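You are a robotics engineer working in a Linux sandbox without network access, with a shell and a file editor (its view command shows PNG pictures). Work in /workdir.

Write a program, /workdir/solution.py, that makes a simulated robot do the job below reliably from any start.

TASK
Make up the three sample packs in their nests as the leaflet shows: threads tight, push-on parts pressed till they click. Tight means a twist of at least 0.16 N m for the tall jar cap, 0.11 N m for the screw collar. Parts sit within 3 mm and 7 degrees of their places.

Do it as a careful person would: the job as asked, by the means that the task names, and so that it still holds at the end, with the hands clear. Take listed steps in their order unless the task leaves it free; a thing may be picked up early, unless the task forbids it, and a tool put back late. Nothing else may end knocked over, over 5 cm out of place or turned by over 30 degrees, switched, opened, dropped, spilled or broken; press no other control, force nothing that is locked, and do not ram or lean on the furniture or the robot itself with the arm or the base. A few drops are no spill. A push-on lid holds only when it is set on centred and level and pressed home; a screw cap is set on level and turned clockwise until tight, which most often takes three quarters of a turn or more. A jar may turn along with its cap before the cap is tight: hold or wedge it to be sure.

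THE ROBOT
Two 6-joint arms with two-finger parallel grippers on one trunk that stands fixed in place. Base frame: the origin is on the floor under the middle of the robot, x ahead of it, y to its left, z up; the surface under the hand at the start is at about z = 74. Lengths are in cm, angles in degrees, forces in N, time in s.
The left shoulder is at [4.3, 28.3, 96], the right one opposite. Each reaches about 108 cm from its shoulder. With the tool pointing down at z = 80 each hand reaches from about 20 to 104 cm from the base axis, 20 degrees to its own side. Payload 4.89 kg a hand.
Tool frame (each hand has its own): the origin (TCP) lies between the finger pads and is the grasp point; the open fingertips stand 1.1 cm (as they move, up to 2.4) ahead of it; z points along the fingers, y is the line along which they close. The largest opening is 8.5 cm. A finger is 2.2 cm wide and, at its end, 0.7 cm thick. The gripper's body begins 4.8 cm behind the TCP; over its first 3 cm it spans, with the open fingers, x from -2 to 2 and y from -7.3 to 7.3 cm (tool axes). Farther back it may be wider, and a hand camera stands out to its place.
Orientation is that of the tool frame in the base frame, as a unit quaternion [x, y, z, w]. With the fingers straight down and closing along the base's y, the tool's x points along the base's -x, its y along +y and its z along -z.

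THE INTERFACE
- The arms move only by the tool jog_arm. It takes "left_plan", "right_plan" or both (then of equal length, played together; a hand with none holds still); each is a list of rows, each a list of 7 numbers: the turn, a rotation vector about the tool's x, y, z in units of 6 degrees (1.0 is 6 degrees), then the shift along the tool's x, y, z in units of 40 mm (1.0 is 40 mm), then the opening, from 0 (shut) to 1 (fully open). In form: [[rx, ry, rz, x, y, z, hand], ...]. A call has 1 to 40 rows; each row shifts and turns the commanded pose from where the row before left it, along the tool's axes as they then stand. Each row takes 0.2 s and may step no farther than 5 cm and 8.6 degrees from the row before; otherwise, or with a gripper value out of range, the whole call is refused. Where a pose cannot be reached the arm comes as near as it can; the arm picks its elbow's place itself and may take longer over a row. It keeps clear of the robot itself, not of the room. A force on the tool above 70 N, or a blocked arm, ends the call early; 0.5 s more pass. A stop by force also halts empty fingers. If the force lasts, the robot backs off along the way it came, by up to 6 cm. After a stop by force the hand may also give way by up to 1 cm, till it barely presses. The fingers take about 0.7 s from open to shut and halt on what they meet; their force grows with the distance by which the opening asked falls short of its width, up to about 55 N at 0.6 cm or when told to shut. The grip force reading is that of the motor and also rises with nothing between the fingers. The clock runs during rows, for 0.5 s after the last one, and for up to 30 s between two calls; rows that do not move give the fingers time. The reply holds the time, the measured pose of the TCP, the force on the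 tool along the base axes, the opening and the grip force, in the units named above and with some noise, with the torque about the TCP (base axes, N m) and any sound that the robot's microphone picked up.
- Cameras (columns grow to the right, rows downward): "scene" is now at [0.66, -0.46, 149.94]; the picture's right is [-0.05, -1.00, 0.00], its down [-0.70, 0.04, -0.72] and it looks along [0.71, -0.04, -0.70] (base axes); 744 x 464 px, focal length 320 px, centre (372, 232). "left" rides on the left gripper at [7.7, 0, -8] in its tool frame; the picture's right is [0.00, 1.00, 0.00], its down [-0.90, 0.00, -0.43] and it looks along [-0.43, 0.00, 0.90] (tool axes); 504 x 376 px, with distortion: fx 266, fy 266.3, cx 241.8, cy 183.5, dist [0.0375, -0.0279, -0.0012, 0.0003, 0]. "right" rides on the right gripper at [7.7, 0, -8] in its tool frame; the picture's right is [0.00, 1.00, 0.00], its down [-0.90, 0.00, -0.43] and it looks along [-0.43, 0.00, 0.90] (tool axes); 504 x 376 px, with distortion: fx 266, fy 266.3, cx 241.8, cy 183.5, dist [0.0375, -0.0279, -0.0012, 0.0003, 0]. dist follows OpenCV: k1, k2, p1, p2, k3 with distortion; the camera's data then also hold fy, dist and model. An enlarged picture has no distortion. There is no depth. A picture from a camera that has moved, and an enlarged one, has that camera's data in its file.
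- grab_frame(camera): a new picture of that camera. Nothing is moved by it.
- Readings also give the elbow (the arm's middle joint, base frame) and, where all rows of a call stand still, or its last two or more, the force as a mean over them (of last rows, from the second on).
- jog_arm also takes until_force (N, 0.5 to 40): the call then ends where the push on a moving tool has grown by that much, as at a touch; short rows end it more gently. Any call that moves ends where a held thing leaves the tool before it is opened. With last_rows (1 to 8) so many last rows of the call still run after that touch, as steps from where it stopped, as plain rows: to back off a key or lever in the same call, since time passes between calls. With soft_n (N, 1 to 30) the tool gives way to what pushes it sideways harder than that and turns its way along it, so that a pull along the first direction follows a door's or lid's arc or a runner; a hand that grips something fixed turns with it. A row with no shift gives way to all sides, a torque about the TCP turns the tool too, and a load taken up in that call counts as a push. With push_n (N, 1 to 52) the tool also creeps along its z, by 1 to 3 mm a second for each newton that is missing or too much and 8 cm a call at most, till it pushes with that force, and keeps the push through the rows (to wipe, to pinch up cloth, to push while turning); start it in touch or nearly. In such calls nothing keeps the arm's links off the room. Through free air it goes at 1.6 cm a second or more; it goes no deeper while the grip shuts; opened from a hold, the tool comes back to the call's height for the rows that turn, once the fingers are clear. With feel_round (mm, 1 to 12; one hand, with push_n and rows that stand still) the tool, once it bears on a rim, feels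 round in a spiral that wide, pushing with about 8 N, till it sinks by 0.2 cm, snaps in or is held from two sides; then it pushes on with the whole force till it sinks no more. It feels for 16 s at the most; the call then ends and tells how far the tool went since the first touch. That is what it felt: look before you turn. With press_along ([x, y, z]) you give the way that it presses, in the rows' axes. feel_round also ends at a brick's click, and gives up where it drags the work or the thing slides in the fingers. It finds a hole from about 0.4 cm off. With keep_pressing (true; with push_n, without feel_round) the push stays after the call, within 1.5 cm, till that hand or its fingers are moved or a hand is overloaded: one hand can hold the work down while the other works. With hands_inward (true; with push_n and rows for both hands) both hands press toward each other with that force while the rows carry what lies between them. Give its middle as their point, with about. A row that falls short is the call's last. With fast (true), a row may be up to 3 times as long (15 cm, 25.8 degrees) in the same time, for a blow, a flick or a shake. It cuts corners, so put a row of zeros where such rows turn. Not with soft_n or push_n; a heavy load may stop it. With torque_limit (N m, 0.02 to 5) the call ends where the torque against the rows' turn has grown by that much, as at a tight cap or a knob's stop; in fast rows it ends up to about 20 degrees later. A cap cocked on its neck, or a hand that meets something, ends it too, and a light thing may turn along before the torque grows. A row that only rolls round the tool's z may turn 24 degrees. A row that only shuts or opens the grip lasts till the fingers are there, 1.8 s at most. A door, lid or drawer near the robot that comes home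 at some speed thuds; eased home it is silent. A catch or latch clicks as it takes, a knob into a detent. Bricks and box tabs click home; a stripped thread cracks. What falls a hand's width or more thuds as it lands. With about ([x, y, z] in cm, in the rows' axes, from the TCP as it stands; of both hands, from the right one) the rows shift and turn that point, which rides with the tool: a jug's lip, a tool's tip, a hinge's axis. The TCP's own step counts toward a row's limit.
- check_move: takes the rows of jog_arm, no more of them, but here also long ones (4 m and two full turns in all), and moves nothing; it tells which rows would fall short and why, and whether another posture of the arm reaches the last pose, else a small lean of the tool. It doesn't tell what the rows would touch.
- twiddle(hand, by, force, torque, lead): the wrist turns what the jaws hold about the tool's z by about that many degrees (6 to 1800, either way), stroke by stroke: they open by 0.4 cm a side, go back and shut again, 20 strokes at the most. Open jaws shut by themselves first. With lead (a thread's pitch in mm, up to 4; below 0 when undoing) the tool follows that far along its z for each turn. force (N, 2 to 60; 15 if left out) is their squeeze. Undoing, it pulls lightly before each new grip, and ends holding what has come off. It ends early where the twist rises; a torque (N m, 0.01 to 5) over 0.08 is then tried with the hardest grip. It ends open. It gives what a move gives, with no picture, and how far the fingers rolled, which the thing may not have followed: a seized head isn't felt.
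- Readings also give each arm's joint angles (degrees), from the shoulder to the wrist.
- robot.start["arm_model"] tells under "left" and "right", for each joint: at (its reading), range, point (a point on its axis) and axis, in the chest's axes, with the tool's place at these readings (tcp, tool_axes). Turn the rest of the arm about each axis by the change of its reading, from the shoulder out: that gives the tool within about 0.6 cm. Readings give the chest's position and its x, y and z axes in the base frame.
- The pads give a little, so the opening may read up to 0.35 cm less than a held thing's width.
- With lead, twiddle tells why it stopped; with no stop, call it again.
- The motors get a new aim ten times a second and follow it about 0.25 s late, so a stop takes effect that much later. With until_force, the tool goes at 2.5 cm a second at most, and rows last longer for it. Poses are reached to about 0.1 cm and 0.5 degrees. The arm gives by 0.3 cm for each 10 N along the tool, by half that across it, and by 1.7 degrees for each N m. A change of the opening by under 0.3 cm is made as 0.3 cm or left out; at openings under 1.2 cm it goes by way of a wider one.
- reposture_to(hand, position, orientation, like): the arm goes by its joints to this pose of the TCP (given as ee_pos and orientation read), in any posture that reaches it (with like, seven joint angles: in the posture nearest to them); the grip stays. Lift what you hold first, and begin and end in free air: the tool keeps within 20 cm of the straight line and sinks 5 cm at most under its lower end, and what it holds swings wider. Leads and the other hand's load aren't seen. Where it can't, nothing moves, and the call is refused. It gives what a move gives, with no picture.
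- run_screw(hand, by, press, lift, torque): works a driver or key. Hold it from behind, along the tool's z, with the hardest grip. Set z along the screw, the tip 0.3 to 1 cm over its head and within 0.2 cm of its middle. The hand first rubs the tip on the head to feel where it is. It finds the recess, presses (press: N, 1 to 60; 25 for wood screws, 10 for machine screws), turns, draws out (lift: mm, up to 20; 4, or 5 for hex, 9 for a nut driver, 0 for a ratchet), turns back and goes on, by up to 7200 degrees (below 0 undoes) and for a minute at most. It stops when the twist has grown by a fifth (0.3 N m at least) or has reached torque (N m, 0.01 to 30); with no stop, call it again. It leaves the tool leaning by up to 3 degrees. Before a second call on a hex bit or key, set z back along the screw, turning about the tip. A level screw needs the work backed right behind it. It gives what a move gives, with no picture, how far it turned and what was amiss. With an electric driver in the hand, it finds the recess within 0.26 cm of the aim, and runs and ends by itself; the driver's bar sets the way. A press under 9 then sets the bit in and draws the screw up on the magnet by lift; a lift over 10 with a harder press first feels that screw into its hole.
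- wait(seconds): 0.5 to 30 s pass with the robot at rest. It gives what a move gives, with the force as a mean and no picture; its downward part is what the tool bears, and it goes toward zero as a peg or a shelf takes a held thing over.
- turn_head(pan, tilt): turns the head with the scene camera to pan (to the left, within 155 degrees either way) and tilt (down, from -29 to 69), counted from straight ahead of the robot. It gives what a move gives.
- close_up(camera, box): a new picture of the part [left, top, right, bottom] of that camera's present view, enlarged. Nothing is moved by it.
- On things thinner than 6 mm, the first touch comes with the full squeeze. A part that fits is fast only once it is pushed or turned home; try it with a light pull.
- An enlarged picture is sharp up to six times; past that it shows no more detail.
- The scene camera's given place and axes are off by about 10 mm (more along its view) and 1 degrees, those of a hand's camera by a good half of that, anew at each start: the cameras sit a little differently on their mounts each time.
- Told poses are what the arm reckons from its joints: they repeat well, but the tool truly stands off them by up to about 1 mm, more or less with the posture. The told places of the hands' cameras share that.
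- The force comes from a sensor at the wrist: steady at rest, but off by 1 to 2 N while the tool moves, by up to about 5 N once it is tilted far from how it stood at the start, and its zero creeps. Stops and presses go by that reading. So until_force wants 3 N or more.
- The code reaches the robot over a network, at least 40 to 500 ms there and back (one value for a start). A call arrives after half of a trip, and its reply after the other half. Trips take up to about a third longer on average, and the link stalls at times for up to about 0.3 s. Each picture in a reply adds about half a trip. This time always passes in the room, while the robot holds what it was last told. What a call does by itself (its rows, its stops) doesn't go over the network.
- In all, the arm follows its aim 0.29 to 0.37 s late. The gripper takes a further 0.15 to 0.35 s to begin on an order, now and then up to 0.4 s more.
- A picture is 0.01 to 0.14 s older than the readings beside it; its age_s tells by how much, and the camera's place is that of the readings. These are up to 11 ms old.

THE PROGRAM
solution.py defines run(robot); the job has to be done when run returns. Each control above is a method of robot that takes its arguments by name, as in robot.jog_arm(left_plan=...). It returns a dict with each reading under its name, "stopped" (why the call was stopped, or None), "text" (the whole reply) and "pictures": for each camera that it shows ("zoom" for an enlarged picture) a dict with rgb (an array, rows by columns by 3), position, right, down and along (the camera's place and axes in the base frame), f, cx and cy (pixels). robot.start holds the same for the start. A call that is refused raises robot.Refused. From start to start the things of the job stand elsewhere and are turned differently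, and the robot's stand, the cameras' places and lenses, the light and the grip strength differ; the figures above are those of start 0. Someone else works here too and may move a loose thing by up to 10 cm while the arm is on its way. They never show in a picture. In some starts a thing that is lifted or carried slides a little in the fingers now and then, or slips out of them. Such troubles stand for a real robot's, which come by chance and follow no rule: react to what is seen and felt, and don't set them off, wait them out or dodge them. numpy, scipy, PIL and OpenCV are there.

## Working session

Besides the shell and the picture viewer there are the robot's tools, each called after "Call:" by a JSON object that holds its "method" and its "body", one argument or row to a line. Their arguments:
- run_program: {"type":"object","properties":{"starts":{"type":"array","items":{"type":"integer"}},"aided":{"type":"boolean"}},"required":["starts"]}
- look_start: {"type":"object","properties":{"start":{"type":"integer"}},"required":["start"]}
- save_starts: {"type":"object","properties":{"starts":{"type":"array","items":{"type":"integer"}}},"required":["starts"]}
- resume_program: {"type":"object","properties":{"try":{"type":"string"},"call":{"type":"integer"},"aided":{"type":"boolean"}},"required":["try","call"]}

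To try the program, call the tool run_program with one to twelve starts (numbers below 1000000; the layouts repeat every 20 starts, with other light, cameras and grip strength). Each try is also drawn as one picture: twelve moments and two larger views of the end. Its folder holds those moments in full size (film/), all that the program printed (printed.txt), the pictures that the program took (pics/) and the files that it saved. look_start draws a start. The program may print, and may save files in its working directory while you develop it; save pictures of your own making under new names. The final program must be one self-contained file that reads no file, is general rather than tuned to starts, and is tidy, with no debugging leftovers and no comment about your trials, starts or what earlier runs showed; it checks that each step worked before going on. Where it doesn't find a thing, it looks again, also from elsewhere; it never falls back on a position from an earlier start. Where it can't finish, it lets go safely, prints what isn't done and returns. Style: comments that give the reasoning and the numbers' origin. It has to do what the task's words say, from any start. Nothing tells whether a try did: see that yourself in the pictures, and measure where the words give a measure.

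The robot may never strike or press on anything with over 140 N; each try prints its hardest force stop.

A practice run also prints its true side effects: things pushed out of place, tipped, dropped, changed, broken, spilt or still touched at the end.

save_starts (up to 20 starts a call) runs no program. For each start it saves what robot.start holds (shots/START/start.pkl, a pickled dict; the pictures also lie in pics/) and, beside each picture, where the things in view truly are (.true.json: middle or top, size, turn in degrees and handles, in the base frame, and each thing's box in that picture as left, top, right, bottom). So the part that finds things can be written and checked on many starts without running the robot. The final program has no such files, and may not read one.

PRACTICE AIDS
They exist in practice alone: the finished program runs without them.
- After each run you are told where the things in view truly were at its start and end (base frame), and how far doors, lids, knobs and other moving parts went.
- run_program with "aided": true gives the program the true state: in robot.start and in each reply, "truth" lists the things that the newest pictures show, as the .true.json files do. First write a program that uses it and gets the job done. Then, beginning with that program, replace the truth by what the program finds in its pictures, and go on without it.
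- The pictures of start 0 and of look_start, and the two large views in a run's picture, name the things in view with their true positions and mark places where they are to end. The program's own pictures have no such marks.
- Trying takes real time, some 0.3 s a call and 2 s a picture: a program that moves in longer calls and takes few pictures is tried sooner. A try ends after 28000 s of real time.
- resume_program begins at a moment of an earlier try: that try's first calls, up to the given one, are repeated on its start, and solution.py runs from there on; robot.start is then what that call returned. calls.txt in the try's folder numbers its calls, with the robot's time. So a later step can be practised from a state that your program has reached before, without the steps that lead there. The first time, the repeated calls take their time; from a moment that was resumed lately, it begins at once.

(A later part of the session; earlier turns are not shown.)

```bash
cd /workdir; cat src/a_geom.py src/b_parts.py
```

```text
from dataclasses import dataclass
from itertools import product

import cv2
import numpy as np
from scipy.optimize import least_squares
from scipy.spatial.transform import Rotation

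cv2.setNumThreads(1)

# ---------------------------------------------------------------------------
# Poses: 4 x 4 matrices, centimetres and degrees
# ---------------------------------------------------------------------------


def pose(turn=np.eye(3), at=(0, 0, 0)):
    matrix = np.eye(4)
    matrix[:3, :3], matrix[:3, 3] = turn, at
    return matrix


def shift(x=0.0, y=0.0, z=0.0):
    return pose(at=(x, y, z))


def spin(x=0.0, y=0.0, z=0.0):
    return pose(Rotation.from_rotvec([x, y, z], degrees=True).as_matrix())


def nudge(six):
    """A small pose from three shifts and a rotation vector."""
    return shift(*six[:3]) @ spin(*six[3:])


def inverse(frame):
    return pose(frame[:3, :3].T, -frame[:3, :3].T @ frame[:3, 3])


def apply(frame, points):
    return np.asarray(points, float) @ frame[:3, :3].T + frame[:3, 3]


def rotvec(frame):
    return Rotation.from_matrix(frame[..., :3, :3]).as_rotvec(degrees=True)


def tilt(frame):
    return np.degrees(np.arccos(np.clip(frame[2, 2], -1, 1)))


def yaw(frame):
    """The turn about the vertical that is left once the tilt is taken out."""
    return np.degrees(np.arctan2(frame[1, 0] - frame[0, 1], frame[0, 0] + frame[1, 1]))


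def wrap(angle, period=360):
    return (angle + period / 2) % period - period / 2


def apart(one, other):
    return np.linalg.norm(one[:2, 3] - other[:2, 3])


# ---------------------------------------------------------------------------
# Shapes
# ---------------------------------------------------------------------------


class Solid:
    """A turned body, or with `corner` (a radius) a square one, about the z axis.

    The profile lists (radius, height) counter-clockwise; a third number chamfers that edge.
    """

    CELL = 0.02

    def __init__(self, profile, corner=None, place=np.eye(4)):
        points, creases = [], []
        for i, (r, z, *chamfer) in enumerate(profile):
            here = np.array([r, z], float)
            back, on = (np.array(profile[(i + k) % len(profile)][:2]) - here for k in (-1, 1))
            back, on = back / np.linalg.norm(back), on / np.linalg.norm(on)
            if chamfer:
                points += [here + chamfer[0] * back, here + chamfer[0] * on]
                creases += [False, False]
            else:
                points.append(here)
                creases.append(r > 0 and back[0] * on[1] - back[1] * on[0] < -0.7)
        self.profile = np.array(points + points[:1])
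        self.creases, self.place = np.array(creases), place
        radius, self.low = self.profile[:, 0].max(), self.profile[:, 1].min()
        self.flat = 0.0 if corner is None else radius - corner
        if corner is None:
            angles, feet = np.linspace(0, 360, 49), np.zeros((49, 2))
        else:
            side = [(0, u) for u in np.linspace(-1, 1, 8)[:-1]] + [(a, 1) for a in range(0, 90, 18)]
            ring = [(90 * k + a, apply(spin(z=90 * k), (1, u, 0))[:2]) for k in range(4) for a, u in side]
            angles, feet = (np.array(column) for column in zip(*ring, ring[0]))
        self.out = np.stack([np.cos(np.radians(angles)), np.sin(np.radians(angles))], 1)
        r, z = self.profile.T[:, :, None, None]
        across = feet * np.minimum(r, self.flat) + self.out * np.maximum(r - self.flat, 0)
        self.mesh = np.concatenate([across, z + 0 * across[..., :1]], 2)
        run = np.diff(self.profile, axis=0)
        dr, dz = (run / np.linalg.norm(run, axis=1, keepdims=True)).T[:, :, None, None]
        self.normals = np.concatenate([dz * self.out, -dr + 0 * self.out[:, :1]], 2)
        self.rings = apply(place, self.mesh)
        cells = np.int32(np.round((self.profile - [0, self.low]) / self.CELL)) + [0, 2]
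        section = cv2.fillPoly(np.zeros(cells.max(0)[::-1] + 3, np.uint8), [np.int32(cells)], 1)
        self.section = cv2.erode(section, np.ones((3, 3))) > 0

    def contains(self, points):
        points = apply(inverse(self.place), points)
        r = np.linalg.norm(np.maximum(abs(points[..., :2]) - self.flat, 0), axis=-1) + self.flat
        rows, columns = self.section.shape
        row = np.clip(((points[..., 2] - self.low) / self.CELL + 2.5).astype(int), 0, rows - 1)
        return self.section[row, np.minimum((r / self.CELL + 0.5).astype(int), columns - 1)]

    def edges(self, eye, faint):
        """Points and tangents of the lines that a camera at `eye` sees as edges.

        The `faint` ones, at chamfers, tell a part's ends apart but are too soft to measure by.
        """
        facing = ((apply(inverse(self.place), eye) - self.mesh[:-1]) * self.normals).sum(2)
        front, before = facing > 0, np.roll(facing > 0, 1, 0)
        convex = np.cross(np.roll(self.normals[:, 0], 1, 0), self.normals[:, 0])[:, 1:2] < 0
        real = self.profile[:-1, :1] > 0
        rims = ((front != before) | front & (faint | self.creases[:, None])) & convex & real
        i, j = np.nonzero(rims[:, :-1])
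        points, tangents = [self.mesh[i, j]], [np.c_[-self.out[j, 1], self.out[j, 0], 0 * j]]
        flanks = (front[:, :-1] != front[:, 1:]) & (self.normals[:, :1, 0] > 0.3) & real
        for i, j in zip(*np.nonzero(flanks)):
            share = facing[i, j] / (facing[i, j] - facing[i, j + 1])
            low, high = self.mesh[i:i + 2, j] * (1 - share) + self.mesh[i:i + 2, j + 1] * share
            length = np.linalg.norm(high - low)
            count = int(length / 0.2)
            points.append(low + (np.arange(count)[:, None] + 0.5) / max(count, 1) * (high - low))
            tangents.append(np.tile((high - low) / length, (count, 1)))
        return apply(self.place, np.vstack(points)), np.vstack(tangents) @ self.place[:3, :3].T


class Shape:
    """A rigid thing made of solids; its origin is the middle of its foot."""

    def __init__(self, *solids):
        self.solids = solids
        self.points = np.vstack([solid.rings[:, ::2].reshape(-1, 3) for solid in solids])
        bands = [band for solid in solids for band in zip(solid.rings[:-1, ::2], solid.rings[1:, ::2])]
        self.skin = np.vstack([ring for a, b in bands
                               for ring in np.linspace(a, b, int(np.linalg.norm(b[0] - a[0]) / 0.15) + 1, False)])
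        self.height = self.points[:, 2].max()
        self.middle = np.array([0, 0, self.height / 2])
        self.size = np.linalg.norm(self.points - self.middle, axis=1).max()
        grid = self.middle + self.size * (np.indices((41, 41, 41)).reshape(3, -1).T / 20 - 1)
        self.mass = grid[np.any([solid.contains(grid) for solid in solids], 0)].mean(0)

    def slices(self, frame):
        """Convex pieces whose union is the shape with its holes filled."""
        for solid in self.solids:
            rings = apply(frame, solid.rings)
            for i in np.nonzero(solid.normals[:, 0, 0] > 0.01)[0]:
                yield rings[i:i + 2].reshape(-1, 3)

    def edges(self, frame, eye, faint):
        local = apply(inverse(frame), eye)
        points, tangents = map(np.vstack, zip(*(solid.edges(local, faint) for solid in self.solids)))
        points, tangents = apply(frame, points), tangents @ frame[:3, :3].T
        seen = ~self.hides(frame, points, eye)
        return points[seen], tangents[seen]

    def hides(self, frame, points, eye):
        """Which points lie behind the shape: their rays are followed in steps of 1 mm."""
        points, eye = apply(inverse(frame), points), apply(inverse(frame), eye)
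        rays = (eye - points) / np.linalg.norm(eye - points, axis=1, keepdims=True)
        nearest = ((self.middle - points) * rays).sum(1)
        steps = np.maximum(nearest[:, None] + np.arange(-self.size, self.size, 0.1), 0.15)
        samples = points[:, None] + rays[:, None] * steps[..., None]
        return np.any([solid.contains(samples).any(1) for solid in self.solids], 0)


class Group:
    """Things that are measured as one, given by their poses on the bench."""

    def __init__(self, things, middle):
        self.things, self.middle = things, middle

    def edges(self, frame, eye, faint):
        found = []
        for thing in self.things:
            points, tangents = thing.shape.edges(frame @ thing.frame, eye, faint)
            hidden = [other.shape.hides(frame @ other.frame, points, eye)
                      for other in self.things if other is not thing]
            seen = ~np.any([np.zeros(len(points), bool)] + hidden, 0)
            found.append((points[seen], tangents[seen]))
        return tuple(map(np.vstack, zip(*found)))


# The sizes below were measured on the parts with the hand cameras and the jaws.
JAR = Shape(
    Solid([(0, 0), (2.6, 0, 0.15), (2.6, 3.67, 0.13), (0, 3.67)], corner=0.87),
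    Solid([(1.92, 3.0), (2.3, 3.0), (2.3, 4.7), (1.92, 4.7, 0.05)]))
POD = Shape(Solid([(0, 0), (1.9, 0, 0.2), (1.9, 4.2), (2.19, 4.2), (2.19, 4.4, 0.04),
                   (1.6, 4.4, 0.06), (1.6, 3.3), (0, 3.3)]))
DISC = Shape(Solid([(0, 0), (1.57, 0, 0.12), (1.57, 0.63), (2.15, 0.63), (2.15, 0.87),
                    (0.7, 0.87), (0.7, 2.0, 0.09), (0, 2.0)]))
CAP = Shape(Solid([(0, 2.8), (2.38, 2.8), (2.38, 0, 0.08), (2.74, 0, 0.05), (2.74, 3.12, 0.13), (0, 3.12)]))
BOTTLE = Shape(
    Solid([(0, 0), (1.9, 0, 0.17), (1.9, 6.4, 0.15), (0, 6.4)], corner=0.72),
    Solid([(0.8, 6.0), (1.17, 6.0), (1.17, 8.0, 0.09), (0.8, 8.0, 0.08)]))
PUMP_HEAD = [(0.65, 6.7), (0.65, 8.1, 0.08), (0.3, 8.1), (0.3, 9.0, 0.08), (0, 9.0)]
DIP_PUMP = Shape(Solid([(0, 0), (0.25, 0, 0.08), (0.25, 3.6), (0.77, 4.5), (0.77, 6.5), (1.11, 6.5),
                        (1.11, 6.7, 0.04), *PUMP_HEAD]))
COLLAR = Shape(Solid([(0.7, 1.6), (1.27, 1.6), (1.27, 0, 0.06), (1.55, 0, 0.05), (1.55, 1.9, 0.1), (0.7, 1.9)]))
SPOUT = Shape(
    Solid([(0, 1.0), (0.35, 1.0), (0.35, 0, 0.08), (0.93, 0, 0.04), (0.93, 2.0, 0.13), (0, 2.0)]),
    Solid([(0, 0.6), (0.32, 0.6), (0.32, 2.61, 0.07), (0, 2.61)], 0.12, shift(z=1.55) @ spin(y=-90)))
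BARREL = Shape(Solid([(0, 0), (1.7, 0, 0.1), (1.7, 7.8, 0.05), (1.4, 7.8, 0.05), (1.4, 0.4), (0, 0.4)]))
PISTON = Shape(Solid([(0, 0), (1.31, 0, 0.25), (1.31, 1.6, 0.12), (0, 1.6)]))
AIR_PUMP = Shape(Solid([(0, 0), (1.31, 0, 0.13), (1.31, 1.0), (1.69, 1.0), (1.69, 2.0), (1.37, 2.0),
                        (1.37, 2.9, 0.09), (0.34, 2.9), (0.34, 3.7, 0.09), (0, 3.7)]))
ACTUATOR = Shape(Solid([(0, 1.0), (0.35, 1.0), (0.35, 0, 0.08), (1.1, 0, 0.05), (1.1, 1.63, 0.15), (0, 1.63)]))
OVERCAP = Shape(Solid([(0, 2.9), (1.44, 2.9), (1.44, 0, 0.05), (1.73, 0), (1.73, 3.1, 0.12), (0, 3.1)]))
STAND = Shape(Solid([(0, 0), (2.7, 0), (2.7, 0.4, 0.05), (1.25, 0.4), (1.25, 6.0), (1.1, 6.0), (1.1, 7.2),
                     (0, 7.2)]))
# The pump hangs in its stand with its foot 0.7 cm up; its head adds to the stand's outline.
HUNG = shift(z=0.7)
FULL_STAND = Shape(*STAND.solids, Solid([(0, 6.7), *PUMP_HEAD], place=HUNG))


class Fixture(Shape):
    """Three blocks on a plate, along y; x points away from the robot."""

    PITCH, TOP, FLOOR = 8.6, 3.0, 1.4

    def __init__(self):
        block = [(0, 0), (3.7, 0), (3.7, self.TOP, 0.1), (0, self.TOP)]
        plate = [(0, 0), (4.3, 0), (4.3, 0.8), (0, 0.8)]
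        super().__init__(*[Solid(block, 1.05, shift(y=k * self.PITCH)) for k in (1, 0, -1)],
                         *[Solid(plate, 0.1, shift(y=y)) for y in (10.2, 3.4, -3.4, -10.2)])
        # White on white, only the feet of the chamfers round blocks and pockets show well.
        points, tangents = [], []
        for k, pocket in zip((1, 0, -1), ((2.64, 0.0), (1.93, 0.0), (1.735, None))):
            for (half, corner), z in (((3.7, 1.05), self.TOP - 0.1), (pocket, self.TOP - 0.15)):
                ring = Solid([(0, 0), (half, 0), (half, z), (0, z)], corner)
                off_corner = np.linalg.norm(ring.rings[2, :, :2], axis=1) < 1.38 * half
                points.append(ring.rings[2, off_corner] + [0, k * self.PITCH, 0])
                tangents.append(np.cross([0, 0, 1], ring.normals[1, off_corner]))
        self.lines = np.vstack(points), np.vstack(tangents)

    def edges(self, frame, eye, faint):
        return apply(frame, self.lines[0]), self.lines[1] @ frame[:3, :3].T


class Board(Shape):
    """The leaflet: 42 cm wide, its top 26.5 cm up and 18.6 cm back. The origin is on its lower edge."""

    def __init__(self):
        self.rungs = np.array([[(18.6 * t, y, 26.5 * t) for y in (-21, 21)] for t in np.linspace(0, 1, 20)])
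        self.height, self.middle, self.size = 26.5, self.rungs.mean((0, 1)), 26.5

    def slices(self, frame):
        for i in range(len(self.rungs) - 1):
            strip = self.rungs[i:i + 2].reshape(-1, 3)
            yield apply(frame, np.vstack([strip, strip * [1, 1, 0]]))


# Colours as log(red / green), log(blue / green) and log(brightness), each less the mat's, which
# takes out light and colour cast. Lit faces, shaded faces and glare have an entry each.
COLOURS = {
    "mat": [(0, 0, 0), (0.01, 0, -0.5)],
    "white": [(0.25, 0.105, 0.5), (0.21, 0.13, -0.2)],
    "paper": [(0.28, 0.05, 0.45), (0.26, 0.04, -0.1)],
    "pink": [(0.52, 0.11, 0.1), (0.75, 0.11, -0.8)],
    "gold": [(0.38, -0.42, 0.2), (0.14, -0.5, -0.4), (0.32, -0.17, 0.9)],
    "brown": [(0.65, -0.25, -0.7), (0.8, -0.45, -0.2), (0.5, -0.12, -0.9)],
    "teal": [(-0.45, 0.02, 0)],
    "sky": [(-0.01, 0.22, -0.1)],
    "blue": [(-0.02, 0.42, 0)],
    "navy": [(-0.25, 0.7, -0.2), (0, 0.62, 0.2)],
    "black": [(0.1, 0.12, -1.25)],
}
PALE = ("white", "paper")
PLAIN_MAT = np.array([-0.30, -0.08, 4.75])  # in plain light; white lies twice as far off as any cast moves it
TABLE = 74.0
COCKED = 33  # degrees of tilt up to which a part is still taken from above; a spout rests on its nose at 36


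@dataclass(eq=False)
class Thing:
    """Something on the bench, and what is known of it."""

    name: str
    shape: Shape
    colours: tuple            # what it mostly shows
    extras: tuple = ()        # what it shows in places: label, glare, shade
    period: int = 0           # degrees of turn after which its outline repeats; 0 if it is round
    frame: np.ndarray = None  # its pose, as last seen
    upset: bool = False       # it fell or was knocked, and may no longer be upright

    def lying(self, turn):
        """Turned this way, and lowered until it touches z = 0, with its middle over the origin."""
        drop = -apply(turn, self.shape.points - self.shape.middle)[:, 2].min()
        return shift(z=drop) @ turn @ shift(*-self.shape.middle)

    def rests(self):
        """The poses in which it may stand or lie on the mat, over the bench's origin."""
        # It comes to rest at the tilts where its mass is lowest. A spout can also tip
        # onto its nose, and on its side it rolls by 14 degrees until the nose touches.
        turns = [(np.eye(4), self.period)]
        for side in (14, 166, 90) if self.period == 360 else (0,):
            tilted = [spin(x=angle) @ spin(z=side) for angle in range(0, 183, 2) if self.upset]
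            drops = [apply(self.lying(turn), self.shape.mass)[2] for turn in tilted]
            turns += [(turn, 360 if tilt(turn) < 179 else self.period)
                      for turn, before, drop, after in zip(tilted[1:], drops, drops[1:], drops[2:])
                      if before >= drop < after]
        # The dip tube is so slender that it misses its own silhouette when turned by 7 degrees.
        step = 5 if self.shape is DIP_PUMP else 15
        return [shift(z=TABLE) @ spin(z=angle) @ self.lying(turn)
                for turn, period in turns for angle in range(0, period or 1, step)]


@dataclass
class Grip:
    """The tool's pose in a part's frame, the width that it holds, and how it leaves the part at the next place."""

    tool: np.ndarray
    width: float
    cost: float
    lie: np.ndarray


@dataclass(eq=False)
class Part(Thing):
    """A part of a pack. Its label or spout is on its -x side, so that it fits with the fixture's yaw."""

    nest: int = 0             # 1, 0 or -1: the fixture's left, middle or right pocket
    seat: float = 0.0         # height of its foot over the pocket's floor, once fitted
    entry: float = 0.0        # how far above that its foot passes the rim that takes it
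    width: float = 0.0        # across the place where it is held
    bite: float = 0.0         # height of the fingertips over its foot
    short: float = 0.0        # how far above its seat it is when the hand meets resistance
    clicks: bool = False
    twist: float = 0.0        # N m that make its thread tight
    label: tuple = ()         # lower edge, upper edge and half width of its label
    front_known: bool = False
    floor: float = TABLE      # height of what it rests on
    home: bool = False        # the hand felt it click or go tight
    fitted: bool = False

    def grip(self, turn, back=0.0):
        """The tool's pose in the part's frame for the grip from above, its fingertips `back` cm higher."""
        return spin(z=turn) @ shift(z=self.bite + back) @ DOWN @ shift(z=-tip(self.width))

    def seating_grips(self):
        """The grips that can take the part straight to its seat."""
        if tilt(self.frame) > COCKED:
            # The dip pump cannot stand on its tube, and it needs no push: any grip on its head will seat it.
            return self.leaning_grips(lambda hand: np.eye(4), rim=self.entry) if self.shape is DIP_PUMP else []
        # A spout is held across its nose; a container may be held higher up.
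        turns = {0: range(0, 360, 15), 90: range(0, 360, 90), 360: (0, 15, 165, 180, 195, 345)}[self.period]
        return [Grip(self.grip(turn, back), self.width, 2 * back, np.eye(4))
                for turn in turns for back in ((0, 0.8) if self.label else (0,))]

    def righting_grips(self):
        """The grips that stand the part on the mat, or bring it a step nearer to standing."""
        def on_its_side(hand):
            turns = [spin(*angle * hand[:3, 1]) for angle in (80, -80)]
            return self.lying(max(turns, key=lambda turn: tilt(turn @ hand)))

        if self.shape is SPOUT and abs(self.frame[2, 1]) > 0.7:
            # On its side it is taken by its ends and let go on its nose, from where it tips towards its foot.
            return self.leaning_grips(lambda hand: self.lying(spin(y=-80)))
        if tilt(self.frame) > 100:
            return self.leaning_grips(on_its_side)
        return [] if self.shape is DIP_PUMP else self.leaning_grips(lambda hand: np.eye(4))

    def shifting_grips(self):
        """The grips that lay it elsewhere as it lies now, with its top towards the robot."""
        heading = np.degrees(np.arctan2(self.frame[1, 2], self.frame[0, 2]))
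        return self.leaning_grips(lambda hand: self.lying(spin(z=180 - heading) @ pose(self.frame[:3, :3])))

    def leaning_grips(self, lie_for, rim=0.0):
        """Grips from all sides. `lie_for` tells how each leaves the part; its lowest `rim` cm have to stay free."""
        grips, turns = [], range(0, 360, 90 if self.period == 90 else 15)
        across = [spin(z=turn) @ spin(y=lean) for turn in turns for lean in range(5, 360, 10)]
        by_the_ends = [spin(z=turn) @ spin(x=side) for turn in range(0, 360, 10) for side in (90, -90)]
        for hand in across + by_the_ends:
            frames = [shift(z=TABLE - self.floor) @ self.frame, shift(z=TABLE - rim) @ lie_for(hand)]
            # The pads have to stand upright, and a hand that leans by more than 55 degrees meets the bench.
            if all(abs((frame @ hand)[2, 1]) < 0.2 and tilt(frame @ hand) > 123 for frame in frames):
                found = self.firmest_grip(shift(*self.shape.middle) @ hand, frames)
                grips += [Grip(*found, lie_for(hand))] if found else []
        return grips

    def firmest_grip(self, hand, frames):
        """Slides a hand along its x and z to the best grip that is clear of the mat with the part at these poses.

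        Returns the tool's pose, the width between the pads and a cost; None if there is no such grip.
        """
        x, y, z = apply(inverse(hand), self.shape.skin).T
        tips = np.mgrid[x.min() - 0.6:x.max() + 0.7:0.2, :1, z.min() + 0.3:z.min() + 4:0.2].reshape(3, -1).T
        corners = mirrored([(1.1, self.width / 2 + 1, 0)])
        for frame in frames:
            tips = tips[apply(frame @ hand, tips[:, None] + corners)[..., 2].min(1) > TABLE + 0.2]
        # The pads are 2.2 cm wide and 4 cm long. They stop on the widest place within 0.15 cm of them.
        beside, up = abs(x - tips[:, :1]), tips[:, 2:] - z
        half = (abs(y) * (beside < 1.25) * (up > -0.15)).max(1, keepdims=True)
        bearing = (beside < 1.05) * np.clip(up, 0, 0.8)
        firm = np.minimum(*[(bearing * (side * y > half - 0.03)).sum(1) for side in (1, -1)])
        # Seven points of the skin make a line of 1 cm, on which a part does not swing.
        costs = 3 * np.maximum(1 - firm / 5.6, 0) + np.linalg.norm(apply(hand, tips) - self.shape.mass, axis=1) / 5
        costs[(firm < 0.5) | (half[:, 0] < 0.6) | (half[:, 0] > OPEN / 2 - 0.3)] = np.inf
        if not np.isfinite(costs).any():
            return None
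        best = costs.argmin()
        width = 2 * half[best, 0]
        return hand @ shift(*tips[best]) @ shift(z=-tip(width)), width, costs[best]


def leaflet_parts():
    """The parts in the order of the leaflet's steps 2 to 6."""
    return [
        Part("square jar", JAR, ("pink",), ("brown", "black"), 90,
             nest=1, seat=0.0, entry=1.6, width=5.2, bite=2.2, label=(1.9, 3.1, 1.3)),
        Part("square bottle", BOTTLE, ("brown",), PALE + ("black", "pink", "gold"), 90,
             nest=0, seat=0.0, entry=1.6, width=3.8, bite=4.5, label=(3.1, 5.3, 1.1)),
        Part("airless barrel", BARREL, ("sky",), PALE + ("blue",),
             nest=-1, seat=0.0, entry=1.6, width=3.4, bite=5.5, label=(4.4, 6.2, 1.55)),

        # The pod and the piston are let go as the fingertips meet the rim, and slide down alone.
        Part("refill pod", POD, ("teal",), PALE,
             nest=1, seat=0.6, entry=4.1, width=4.38, bite=3.4, short=0.7),
        Part("dip tube pump", DIP_PUMP, PALE,
             nest=0, seat=1.5, entry=6.5, width=1.3, bite=6.95),
        Part("follower piston", PISTON, ("navy",), ("blue",),
             nest=-1, seat=0.4, entry=7.4, width=2.64, bite=0.7, short=6.7),

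        Part("sealing disc", DISC, PALE,
             nest=1, seat=4.35, entry=0.65, width=1.38, bite=1.08),
        Part("screw collar", COLLAR, ("gold",), PALE + ("brown", "black"),
             nest=0, seat=6.66, entry=3.85, width=3.1, bite=0.55, short=0.6, twist=0.11),
        Part("airless pump", AIR_PUMP, PALE, ("sky", "black"),
             nest=-1, seat=6.8, entry=1.0, width=3.4, bite=1.2, short=0.14, clicks=True),

        Part("tall jar cap", CAP, ("gold",), PALE + ("brown",),
             nest=1, seat=3.7, entry=2.65, width=5.5, bite=0.8, short=0.5, twist=0.16),
        Part("spout head", SPOUT, ("black",), (), 360,
             nest=0, seat=9.6, entry=0.9, width=1.9, bite=0.45, short=0.7, clicks=True),
        Part("airless actuator", ACTUATOR, PALE,
             nest=-1, seat=9.7, entry=0.8, width=2.2, bite=0.35, short=0.65, clicks=True),

        Part("blue overcap", OVERCAP, ("blue",), ("sky", "navy"),
             nest=-1, seat=8.8, entry=2.5, width=3.46, bite=0.8, short=0.13, clicks=True),
    ]
```

```bash
cd /workdir; cat src/d_arm.py
```

```text
# ---------------------------------------------------------------------------
# Arms and hands
# ---------------------------------------------------------------------------

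DOWN = spin(y=180)  # fingers down, closing along y, the hand's camera on the robot's side
OPEN = 8.5


class Trouble(Exception):
    """A step did not work as it should; it can be tried again after a new look."""


def tip(gap):
    """How far the fingertips stand ahead of the TCP: they swing on links 5.75 cm long."""
    return np.sqrt(5.75 ** 2 - (3.7 - (8.53 - gap) / 2) ** 2) - 3.3


def finger_line(gap):
    """One finger from the pad's tip round its back to the palm, as (half thickness, y, z)."""
    y, z = gap / 2, tip(gap)
    return np.array([(1.1, y, z), (1.1, y + 0.7, z), (1.1, y + 1.35, z - 0.6), (1.15, y + 1.35, z - 4.0),
                     (1.4, y + 3.1, z - 4.6), (1.8, 6.2 + 0.1 * gap, -6.4 - 0.3 * gap), (2.0, 0.0, -8.2)])


def mirrored(points, sides=(1, -1)):
    return np.vstack([np.asarray(points) * [x, y, 1] for x in (1, -1) for y in sides])


def hand_pieces(gap):
    """The convex pieces of the hand that its own camera sees."""
    line, heel = finger_line(gap), (1.2, gap / 2, tip(gap) - 4.2)
    return [mirrored([*piece, heel], [side]) for piece in (line[:4], line[3:]) for side in (1, -1)] + [
        mirrored([(1.5, 2.0, -4.8), (2.0, 4.2, -8.2)])]


def hand_points(gap):
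    """Points on the hand's outside, close enough that no part fits between them."""
    line = finger_line(gap)
    fingers = np.vstack([np.linspace(a, b, count) for a, b, count in zip(line, line[1:], (2, 2, 5, 3, 7))])
    body = [apply(spin(z=a), (3.8, 0, z)) for a in range(0, 360, 30) for z in (-10, -14, -18)]
    # The camera is a 2.4 cm cube on a bracket and may sit 1 cm off; a plug block stands opposite.
    camera = [(x, y, z) for x, z in ((5, -10), (6, -8.5), (7.5, -7.3), (9, -7.3), (10.3, -10), (-3.5, -8.2),
                                     (-5.5, -8.2), (-5.5, -12)) for y in (-1.5, 0, 1.5)]
    return np.vstack([mirrored(fingers), mirrored(fingers * [0, 1, 1])[:2 * len(fingers)],
                      mirrored([(1.5, 0, -4.8), (1.5, 2, -4.8)]), body, camera])


def camera_frame(picture):
    axes = np.column_stack([picture["right"], picture["down"], picture["along"]])
    return pose(Rotation.from_matrix(axes).as_matrix(), picture["position"])


def enlarge(robot, camera, lens, frame, points):
    """An enlarged picture that takes in these points, as far as the camera's field allows."""
    local = apply(inverse(frame), points)
    pixels = lens["f"] * local[:, :2] / np.maximum(local[:, 2:], 1) + [lens["cx"], lens["cy"]]
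    full = np.array(lens["rgb"].shape[1::-1])
    # Past six times an enlargement shows no more.
    size = full * np.clip((np.ptp(pixels, axis=0) / full).max(), 1 / 6, 1)
    corner = np.clip((pixels.min(0) + pixels.max(0) - size) / 2, 0, full - size)
    box = [int(round(value)) for value in (*corner, *corner + size)]
    return robot.close_up(camera=camera, box=box)["pictures"]["zoom"]


class Arm:
    """One arm with its hand and camera. `readings` is shared by both and holds the latest reply."""

    TURNING = [0, 1, 3, 4, 5, 6]  # the third of the seven told joints is a dummy

    def __init__(self, robot, readings, side):
        self.robot, self.readings, self.side = robot, readings, side
        self.sign = 1 if side == "left" else -1
        model = robot.start["arm_model"][side]
        chest = pose(np.transpose(robot.start["chest axes"]), robot.start["chest position"])
        self.home, self.home_frame = np.array(model["at"])[self.TURNING], self.frame
        self.hinges = apply(chest, model["point"])[self.TURNING]
        self.axes = np.array(model["axis"])[self.TURNING] @ chest[:3, :3].T
        # Near their ends joints leave no room to correct; a straight elbow also moves in jerks.
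        self.limits = np.array(model["range"])[self.TURNING] + [8, -8]
        # Drawn in before its own shoulder, it is out of the other arm's way and of the head's view.
        self.parking = shift(36, 40 * self.sign, TABLE + 36) @ DOWN
        self.lens = robot.start["pictures"][side]
        self.mount = inverse(self.frame) @ camera_frame(self.lens)
        self.mat = PLAIN_MAT
        self.opening = OPEN
        self.clicked = False
        self.load = None  # the part in the hand
        self.hold = None  # its pose in the tool's frame
        self.width = 0.0  # the gap that the fingers shut to on it

    def read(self, name):
        return np.array(self.readings[f"{self.side}_{name}"])

    @property
    def frame(self):
        return pose(Rotation.from_quat(self.read("orientation")).as_matrix(), self.read("ee_pos"))

    @property
    def joints(self):
        return self.read("joint angles")[self.TURNING]

    def forward(self, joints):
        """Tool poses, joint positions and joint axes for rows of joint angles."""
        moved, hinges, axes = np.tile(np.eye(4), (len(joints), 1, 1)), [], []
        for hinge, axis, angles in zip(self.hinges, self.axes, (joints - self.home).T):
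            hinges.append(moved[:, :3, :3] @ hinge + moved[:, :3, 3])
            axes.append(moved[:, :3, :3] @ axis)
            turn = np.tile(np.eye(4), (len(joints), 1, 1))
            turn[:, :3, :3] = Rotation.from_rotvec(np.outer(angles, axis), degrees=True).as_matrix()
            moved = moved @ shift(*hinge) @ turn @ shift(*-hinge)
        return moved @ self.home_frame, np.stack(hinges, 1), np.stack(axes, 1)

    def solve(self, frames):
        """Joint angles for tool poses, in the posture that the arm began in, and which are in reach."""
        frames = np.asarray(frames)
        joints = np.tile(self.home, (len(frames), 1))
        # The last joint starts out where it would stand for a tool that points straight down.
        joints[:, 5] += self.axes[5, 2] * np.array([yaw(f @ inverse(self.home_frame)) for f in frames])
        for _ in range(16):
            reached, hinges, axes = self.forward(joints)
            miss = frames[:, :3, 3] - reached[:, :3, 3]
            # A turn of one radian weighs like 25 cm, the length of the hand.
            miss = np.c_[miss, 25 * np.radians(rotvec(frames @ np.linalg.inv(reached)))]
            slopes = np.concatenate([np.cross(axes, reached[:, None, :3, 3] - hinges), 25 * axes], 2)
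            step = np.linalg.solve(slopes @ slopes.transpose(0, 2, 1) + np.eye(6), slopes @ miss[..., None])
            step = np.degrees(step[..., 0])
            joints += step / np.maximum(abs(step).max(1, keepdims=True) / 25, 1)
            joints[:, 2] = np.maximum(joints[:, 2], 5)
        joints[:, 5] = wrap(joints[:, 5])
        within = ((joints > self.limits[:, 0]) & (joints < self.limits[:, 1])).all(1)
        return joints, within & (np.linalg.norm(miss, axis=1) < 0.05)

    def outside(self, frames, joints, points):
        """These points of the hand, and the undersides of the wrist's housings, at each pose."""
        hand = points @ frames[:, :3, :3].transpose(0, 2, 1) + frames[:, None, :3, 3]
        housing = np.array([(0, 0, -6.5)] + [apply(spin(z=a), (7, 0, -3)) for a in range(0, 360, 60)])
        wrist = self.forward(joints)[1][:, 3:, None] + housing
        return np.concatenate([hand, wrist.reshape(len(frames), -1, 3)], 1)

    def jog(self, rows, **options):
        plan = [[*map(float, row), float(self.opening / OPEN)] for row in rows]
        self.readings.update(self.robot.jog_arm(**{f"{self.side}_plan": plan}, **options))
        self.clicked |= any(sound in self.readings["text"] for sound in ("snap", "click"))
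        if self.load and self.read("finger_gap") < self.width - 0.4:
            raise Trouble(f"the {self.load.name} has slipped")
        return self.readings["stopped"]

    def rest(self, rows, **options):
        return self.jog([[0] * 6] * rows, **options)

    def jaws(self, opening):
        self.opening = min(opening, OPEN)
        self.rest(1)

    def follow(self, frames, step=4.8, **options):
        """Straight lines through the poses; a pose given twice makes a row of rest.

        Returns why the arm was stopped, or None.
        """
        while frames:
            track = [self.frame]
            for goal in frames:
                here = track[-1]
                turn, way = rotvec(inverse(here) @ goal), goal[:3, 3] - here[:3, 3]
                count = int(max(np.linalg.norm(way) / step, np.linalg.norm(turn) / 8.4)) + 1
                track += [shift(*way * k / count) @ here @ spin(*turn * k / count) for k in range(1, count + 1)]
            moves = [inverse(a) @ b for a, b in zip(track, track[1:41])]
            stopped = self.jog([[*rotvec(move) / 6, *move[:3, 3] / 4] for move in moves], **options)
            # An empty hand that comes off a pressed part can read as a loss; it then goes on from there.
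            if stopped and (self.load or "left the tool" not in stopped):
                return stopped
            frames = track[np.argmin([self.miss(frame) for frame in track[:41]]) + 2 if stopped else 41:]
        return None

    def miss(self, goal):
        """How far the fingers are from a pose; a degree counts as the 0.1 cm it makes over their length."""
        error = inverse(goal) @ self.frame
        return max(np.linalg.norm(error[:3, 3]), 0.1 * np.linalg.norm(rotvec(error)))

    def move(self, frames, step=4.8):
        """Goes through the poses and comes to rest at the last."""
        stopped = self.follow([*frames, frames[-1], frames[-1]], step)
        if not stopped and self.miss(frames[-1]) > 0.3:
            # After a push the rows start from an aim that lies deeper than the hand.
            stopped = self.follow([frames[-1]] * 3, step)
        if self.miss(frames[-1]) > 0.6:
            if stopped:
                self.follow([shift(z=3) @ self.frame], step=1.0)
            raise Trouble(f"the {self.side} arm did not get where it should")

    def trim(self, goal):
        """A move ends within some 0.1 cm; a second small one halves that."""
        for _ in range(3):
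            if self.miss(goal) > 0.06:
                self.follow([goal, goal], step=1.0)

    def look(self, points, margin):
        """A view of these points and `margin` cm round them."""
        camera = self.frame @ self.mount
        around = margin * np.array([camera[:3, 0], -camera[:3, 0], camera[:3, 1], -camera[:3, 1]])
        points = (np.reshape(points, (-1, 1, 3)) + around).reshape(-1, 3)
        view = View(enlarge(self.robot, self.side, self.lens, camera, points), camera, self.mat)
        self.mat = view.mat
        pieces = hand_pieces(float(self.read("finger_gap")))
        view.blind |= view.outline([apply(self.frame, piece) for piece in pieces], 0.2)
        return view
```

```bash
cd /workdir; cat src/c_view.py
```

```text
# ---------------------------------------------------------------------------
# Pictures
# ---------------------------------------------------------------------------


def paint(image, corners, value):
    """Fills the convex hull of some pixel positions."""
    corners = np.int32(np.round(np.clip(corners, -9000, 9000) * 4))
    cv2.fillConvexPoly(image, cv2.convexHull(corners), value, shift=2)


def grow(mask, pixels):
    size = 2 * max(int(round(pixels)), 1) + 1
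    return cv2.dilate(mask, cv2.getStructuringElement(cv2.MORPH_ELLIPSE, (size, size)))


class View:
    """A picture without distortion, the pose of its camera, and where it tells nothing."""

    def __init__(self, picture, frame, mat=PLAIN_MAT):
        self.frame, self.focal, self.mat = frame, picture["f"], mat
        self.centre = np.array([picture["cx"], picture["cy"]]) - 0.5
        self.rgb = cv2.GaussianBlur(picture["rgb"].astype(np.float32), (0, 0), 1.0)
        # The root evens out the grain between bright and dark.
        self.tones = np.sqrt(self.rgb + 8)
        self.blind = np.zeros(self.rgb.shape[:2], np.uint8)
        self.names = self.name_colours()

    @property
    def eye(self):
        return self.frame[:3, 3]

    def name_colours(self):
        red, green, blue = np.log(self.rgb + 6).transpose(2, 0, 1)
        colour = np.dstack([red - green, blue - green, (red + green + blue) / 3])
        # The mat is the cluster nearest to its colour so far, if it fills a tenth of the picture.
        some = colour[::4, ::4].reshape(-1, 3)
        for radius in (0.14, 0.10, 0.06):
            near = (np.linalg.norm(some[:, :2] - self.mat[:2], axis=1) < radius) & (some[:, 2] > 3.9)
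            if near.mean() > 0.1:
                self.mat = np.median(some[near], axis=0)
        # Shading changes brightness far more than hue, so brightness counts a quarter.
        weight = np.float32([1, 1, 0.25])
        colour = (colour - np.float32(self.mat)) * weight
        kinds, samples = zip(*[(k, c) for k, name in enumerate(COLOURS) for c in COLOURS[name]])
        samples = np.float32(samples) * weight
        return np.uint8(kinds)[(colour @ samples.T - (samples ** 2).sum(1) / 2).argmax(2)]

    def showing(self, colours):
        return np.array([name in colours for name in COLOURS])[self.names] & (self.blind == 0)

    def shows(self, part, frame):
        """Whether a part's own colour is where its top would be; a rim under it can lend it edges."""
        top = part.shape.points[part.shape.points[:, 2] > part.shape.height - 0.2] * [0.93, 0.93, 1]
        return self.pick(self.showing(part.colours), self.project(apply(frame, top))).mean() > 0.25

    def project(self, points, frame=None):
        local = apply(inverse(self.frame if frame is None else frame), points)
        return self.focal * local[..., :2] / np.maximum(local[..., 2:], 0.5) + self.centre

    def scale(self, point):
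        """Pixels per centimetre at a point."""
        return self.focal / max((point - self.eye) @ self.frame[:3, 2], 0.5)

    def on_level(self, pixel, z):
        ray = self.frame[:3, :3] @ [*(pixel - self.centre) / self.focal, 1]
        return self.eye + ray * (z - self.eye[2]) / min(ray[2], -1e-3)

    def pick(self, image, pixels, outside=0):
        column, row = np.moveaxis(np.int32(np.round(np.clip(pixels, -1, 9000))), -1, 0)
        rows, columns = image.shape
        inside = (row >= 0) & (row < rows) & (column >= 0) & (column < columns)
        return np.where(inside, image[row * inside, column * inside], outside)

    def sees(self, points):
        return self.pick(self.blind, self.project(points), 1) == 0

    def tone(self, pixels):
        return cv2.remap(self.tones, np.float32(pixels), None, cv2.INTER_CUBIC,
                         borderMode=cv2.BORDER_REPLICATE)

    def outline(self, pieces, margin):
        """The pixels that some convex pieces cover, with a margin in centimetres."""
        mask, scales = np.zeros_like(self.blind), []
        for piece in pieces:
            paint(mask, self.project(piece), 1)
            scales.append(self.scale(piece.mean(0)))
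        return grow(mask, min(margin * min(scales), 25))

    def match(self, thing, frame, reach):
        """Slides the thing's silhouette by up to `reach` cm to where its colours fill it and no more.

        Returns the pose there and a score: 1 for a perfect match, 0 for none.
        """
        middle = apply(frame, thing.shape.middle)
        scale, pixel = self.scale(middle), self.project(middle)
        outline = [self.project(piece) for piece in thing.shape.slices(frame)]
        rim, reach = max(0.35 * scale, 2), int(reach * scale) + 2
        low = np.int32(np.vstack(outline).min(0) - rim - 2)
        size = np.int32(np.vstack(outline).max(0) + rim + 3) - low
        if size.max() > 1500:
            return frame, 0.0
        inside = np.zeros(size[::-1], np.uint8)
        for piece in outline:
            paint(inside, piece - low, 1)
        ring = grow(inside, rim) - inside
        move = np.float32([[1, 0, reach - low[0]], [0, 1, reach - low[1]]])
        names = cv2.warpAffine(np.where(self.blind, np.uint8(len(COLOURS)), self.names), move,
                               size + 2 * reach, flags=cv2.INTER_NEAREST, borderValue=len(COLOURS))
        score = 0
        # What is hidden counts a little both ways, so a half-hidden thing is a poor match.
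        for mask, own, extra, hidden in ((inside, 1, 0.7, 0.3), (ring, -1, -0.3, -0.2)):
            worth = [own if c in thing.colours else extra * (c in thing.extras) for c in COLOURS]
            score = score + cv2.matchTemplate(np.float32(worth + [hidden])[names],
                                              np.float32(mask / mask.sum()), cv2.TM_CCORR)
        _, best, _, where = cv2.minMaxLoc(score)
        return shift(*self.on_level(pixel + where - reach, middle[2]) - middle) @ frame, best

    def candidates(self, thing, rests):
        """The best pose of a thing, out of those it may rest in, on each patch of its colour."""
        shape, found = thing.shape, []
        patches = cv2.morphologyEx(np.uint8(self.showing(thing.colours)), cv2.MORPH_OPEN, np.ones((3, 3)))
        _, _, stats, middles = cv2.connectedComponentsWithStats(patches)
        for (_, _, width, height, area), pixel in zip(stats[1:], middles[1:]):
            spot = self.on_level(pixel, TABLE + shape.height / 2)
            scale = self.scale(spot)
            if not (25 < spot[0] < 130 and abs(spot[1]) < 80 and 0.2 < area / (shape.size * scale) ** 2 < 40):
                continue
            reach = min(max(width, height) / scale / 2, 15) + shape.size / 2
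            tries = []
            for rest in rests:
                x, y, _ = spot - apply(rest, shape.middle)
                tries.append(self.match(thing, shift(x, y) @ rest, reach))
            frame, score = max(tries, key=lambda entry: entry[1])
            if score > 0.25:
                found.append(self.match(thing, frame, 0.5))
        return found

    def across(self, camera, points, tangents):
        """Pixels of edge points and the unit normals to their edges."""
        pixels = self.project(points, camera)
        along = self.project(points + 0.01 * tangents, camera) - pixels
        return pixels, along[:, ::-1] * [1, -1] / (np.linalg.norm(along, axis=1, keepdims=True) + 1e-9)

    def nearest_edges(self, pixels, normals, reach):
        """The way along each normal to the likeliest edge within `reach` pixels, and how clear it is."""
        steps = np.arange(-reach - 1.5, reach + 1.51, 0.5)
        line = self.tone(pixels[:, None] + steps[:, None] * normals[:, None])
        change = np.linalg.norm(line[:, 4:] - line[:, :-4], axis=2)
        before, here, after, steps = change[:, :-2], change[:, 1:-1], change[:, 2:], steps[3:-3]
        # A strong edge should not win outright over a clear one that is nearer.
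        worth = np.minimum(here, 1.2 + 0.2 * here) * (here >= before) * (here > after)
        best = np.arange(len(pixels)), (worth * np.exp(-0.5 * (steps / reach) ** 2)).argmax(1)
        bend = np.minimum(before[best] - 2 * here[best] + after[best], -1e-6)
        way = steps[best[1]] + np.clip(0.25 * (before[best] - after[best]) / bend, -0.5, 0.5)
        return way, np.clip(worth[best], 0, 1) * (worth[best] > 0.25)

    def support(self, points, tangents):
        """For each edge point, from 0 to 1, how clear an edge the picture has within a pixel of it."""
        pixels, normals = self.across(self.frame, points, tangents)
        line = self.tone(pixels[:, None] + np.arange(-2, 2.1, 0.5)[:, None] * normals[:, None])
        change = np.linalg.norm(line[:, 4:] - line[:, :-4], axis=2).max(1)
        return change ** 2 / (change ** 2 + 0.25)

    def edges_of(self, shape, frame, behind, faint=False):
        """A shape's edge points and their tangents, less those that the hand or the things `behind` hide."""
        points, tangents = shape.edges(frame, self.eye, faint)
        seen = self.sees(points)
        for thing in behind:
            seen &= ~thing.shape.hides(thing.frame, points, self.eye)
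        return points[seen], tangents[seen]

    def side_points(self, part, azimuths, offsets, heights):
        """Points on a part's flank by height and place, and how squarely the camera faces each."""
        local = [[apply(spin(z=a), (-part.width / 2, y, z)) for a, y in zip(azimuths, offsets)] for z in heights]
        points = apply(part.frame, local)
        normals = np.array([part.frame[:3, :3] @ apply(spin(z=a), (-1, 0, 0)) for a in azimuths])
        rays = (self.eye - points) / np.linalg.norm(self.eye - points, axis=2, keepdims=True)
        return points, (rays * normals).sum(2) * self.sees(points)

    def label(self, part):
        """By how much a container's label is turned from its frame's front; None if it does not show."""
        if not part.period:
            return self.label_on_round(part)
        return next((face for face in (0, 90, 180, 270) if self.label_on_face(part, face)), None)

    def label_on_face(self, part, azimuth):
        low, high, half = part.label
        offsets = np.linspace(-half, half, 40)
        points, facing = self.side_points(part, [azimuth] * 40, offsets, np.linspace(low, high, 40))
        if facing.min() < 0.25:
            return False
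        if "paper" in part.extras:
            return self.pick(self.showing(PALE), self.project(points)).mean() > 0.5
        # The jar has only dark print. Its lines dip 9 % below the face's shading, a blank face 0.5 %.
        rows = self.tone(self.project(points)).mean((1, 2))
        smooth = np.polyval(np.polyfit(np.arange(40), rows, 2), np.arange(40))
        return np.ptp(rows / smooth) > 0.04

    def label_on_round(self, part):
        low, high, half = part.label
        azimuths, half = np.arange(360), round(np.degrees(2 * half / part.width))
        points, facing = self.side_points(part, azimuths, 0 * azimuths, np.linspace(low + 0.2, high - 0.2, 24))
        weight = np.clip(5 * facing.min(0) - 0.6, 0, 1)
        red, _, blue = 2 * np.log(np.median(self.tone(self.project(points)), axis=0)).T
        # Against the mat, the paper's red exceeds its blue by about 0.2; the barrel's falls short by 0.2.
        warmth = np.clip(red - blue - self.mat[0] + self.mat[1], -0.2, 0.2)
        inside = (abs(wrap(azimuths[:, None] - azimuths)) < half) @ (weight * (warmth - 0.04))
        rise = (np.roll(warmth, -3) - np.roll(warmth, 3)) * weight
        edges = np.roll(rise, half) - np.roll(rise, -half)
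        middle = (inside + 15 * edges).argmax()
        # Glare makes streaks of a few degrees; some 15 degrees of paper are the label.
        return wrap(middle) if inside[middle] > 1.5 else None


def fit_edges(sights, values, spread, reaches):
    """Robust least squares that lays model edges on picture edges.

    Each sight is a view, edge points, their tangents and the camera's pose as a function of the
    values. `spread` ties the values to zero. Returns the values and the share of points matched.
    """
    # Edge points next to each other err alike, so each counts as if good to 1.5 pixels only.
    tie = np.diag((1.5 / np.asarray(spread)) ** 2)
    for reach in reaches:
        slopes, ways, weights = [], [], []
        for view, points, tangents, camera in sights:
            if len(points) < 15:
                return values, 0.0
            pixels, normals = view.across(camera(values), points, tangents)
            way, weight = view.nearest_edges(pixels, normals, reach)
            slopes.append([((view.project(points, camera(values + step)) - pixels) * normals).sum(1) / 1e-4
                           for step in 1e-4 * np.eye(len(values))])
            ways.append(way)
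            weights.append(weight)
        slopes, ways, weights = np.hstack(slopes), np.hstack(ways), np.hstack(weights)
        change = np.zeros(len(values))
        for slack in (0.6, 0.6, 0.3, 0.3, 0.3):
            trust = weights / (1 + ((ways - change @ slopes) / (0.4 + slack * reach)) ** 2) ** 2
            change = np.linalg.solve((slopes * trust) @ slopes.T + tie, slopes @ (trust * ways) - tie @ values)
        values = values + change
    return values, np.mean((weights > 0) & (abs(ways - change @ slopes) < 0.4 + 0.4 * reach))


def measure(views, shape, frame, spread, axes=np.eye(4), behind=(), tries=500):
    """Fits a shape's edges to some views, starting from `frame`.

    `spread` tells how far off that may be, as shifts along and turns about `axes`;
    `behind` lists things that may hide some of it.
    Returns the pose and the share of the edge points that the pictures bear out.
    """
    spread, middle = np.maximum(spread, 1e-3), apply(frame, shape.middle)
    pivot, scale = pose(axes[:3, :3], middle), views[0].scale(middle)

    def moved(six):
        return pivot @ nudge(six) @ inverse(pivot)

    def sight(view, six):
        points, tangents = view.edges_of(shape, moved(six) @ frame, behind)
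        back = inverse(moved(six))
        return view, apply(back, points), tangents @ back[:3, :3].T, lambda values: inverse(moved(values)) @ view.frame

    six = np.zeros(6)
    sights = [sight(view, six) for view in views]
    if min(len(points) for _, points, _, _ in sights) < 15:
        return frame, 0.0
    # Trial poses first, so that the fit does not settle on a neighbouring edge.
    scatter = np.random.default_rng(0).standard_normal((tries, 6)) * np.linspace(0, 1.5, tries)[:, None] ** 0.5
    for share, reach in ((1.0, 0.10), (0.35, 0.05)):
        trials = six + share * scatter * spread
        turns = Rotation.from_rotvec(trials[:, 3:], degrees=True).as_matrix().transpose(0, 2, 1)
        worth = -0.004 * ((trials / spread) ** 2).sum(1)
        for view, points, tangents, _ in sights:
            pixels = view.project(apply(pivot, apply(inverse(pivot), points) @ turns + trials[:, None, :3]))
            step = view.across(view.frame, points, tangents)[1] * max(reach * scale, 1.5)
            change = np.linalg.norm(view.tone(pixels + step) - view.tone(pixels - step), axis=2)
            worth += (change / (change + 1)).mean(1) / len(views)
        six = trials[worth.argmax()]
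    for reach in (0.09, 0.05):
        six, share = fit_edges([sight(view, six) for view in views], six, spread, [max(reach * scale, 2.0)] * 2)
    return moved(six) @ frame, share
```

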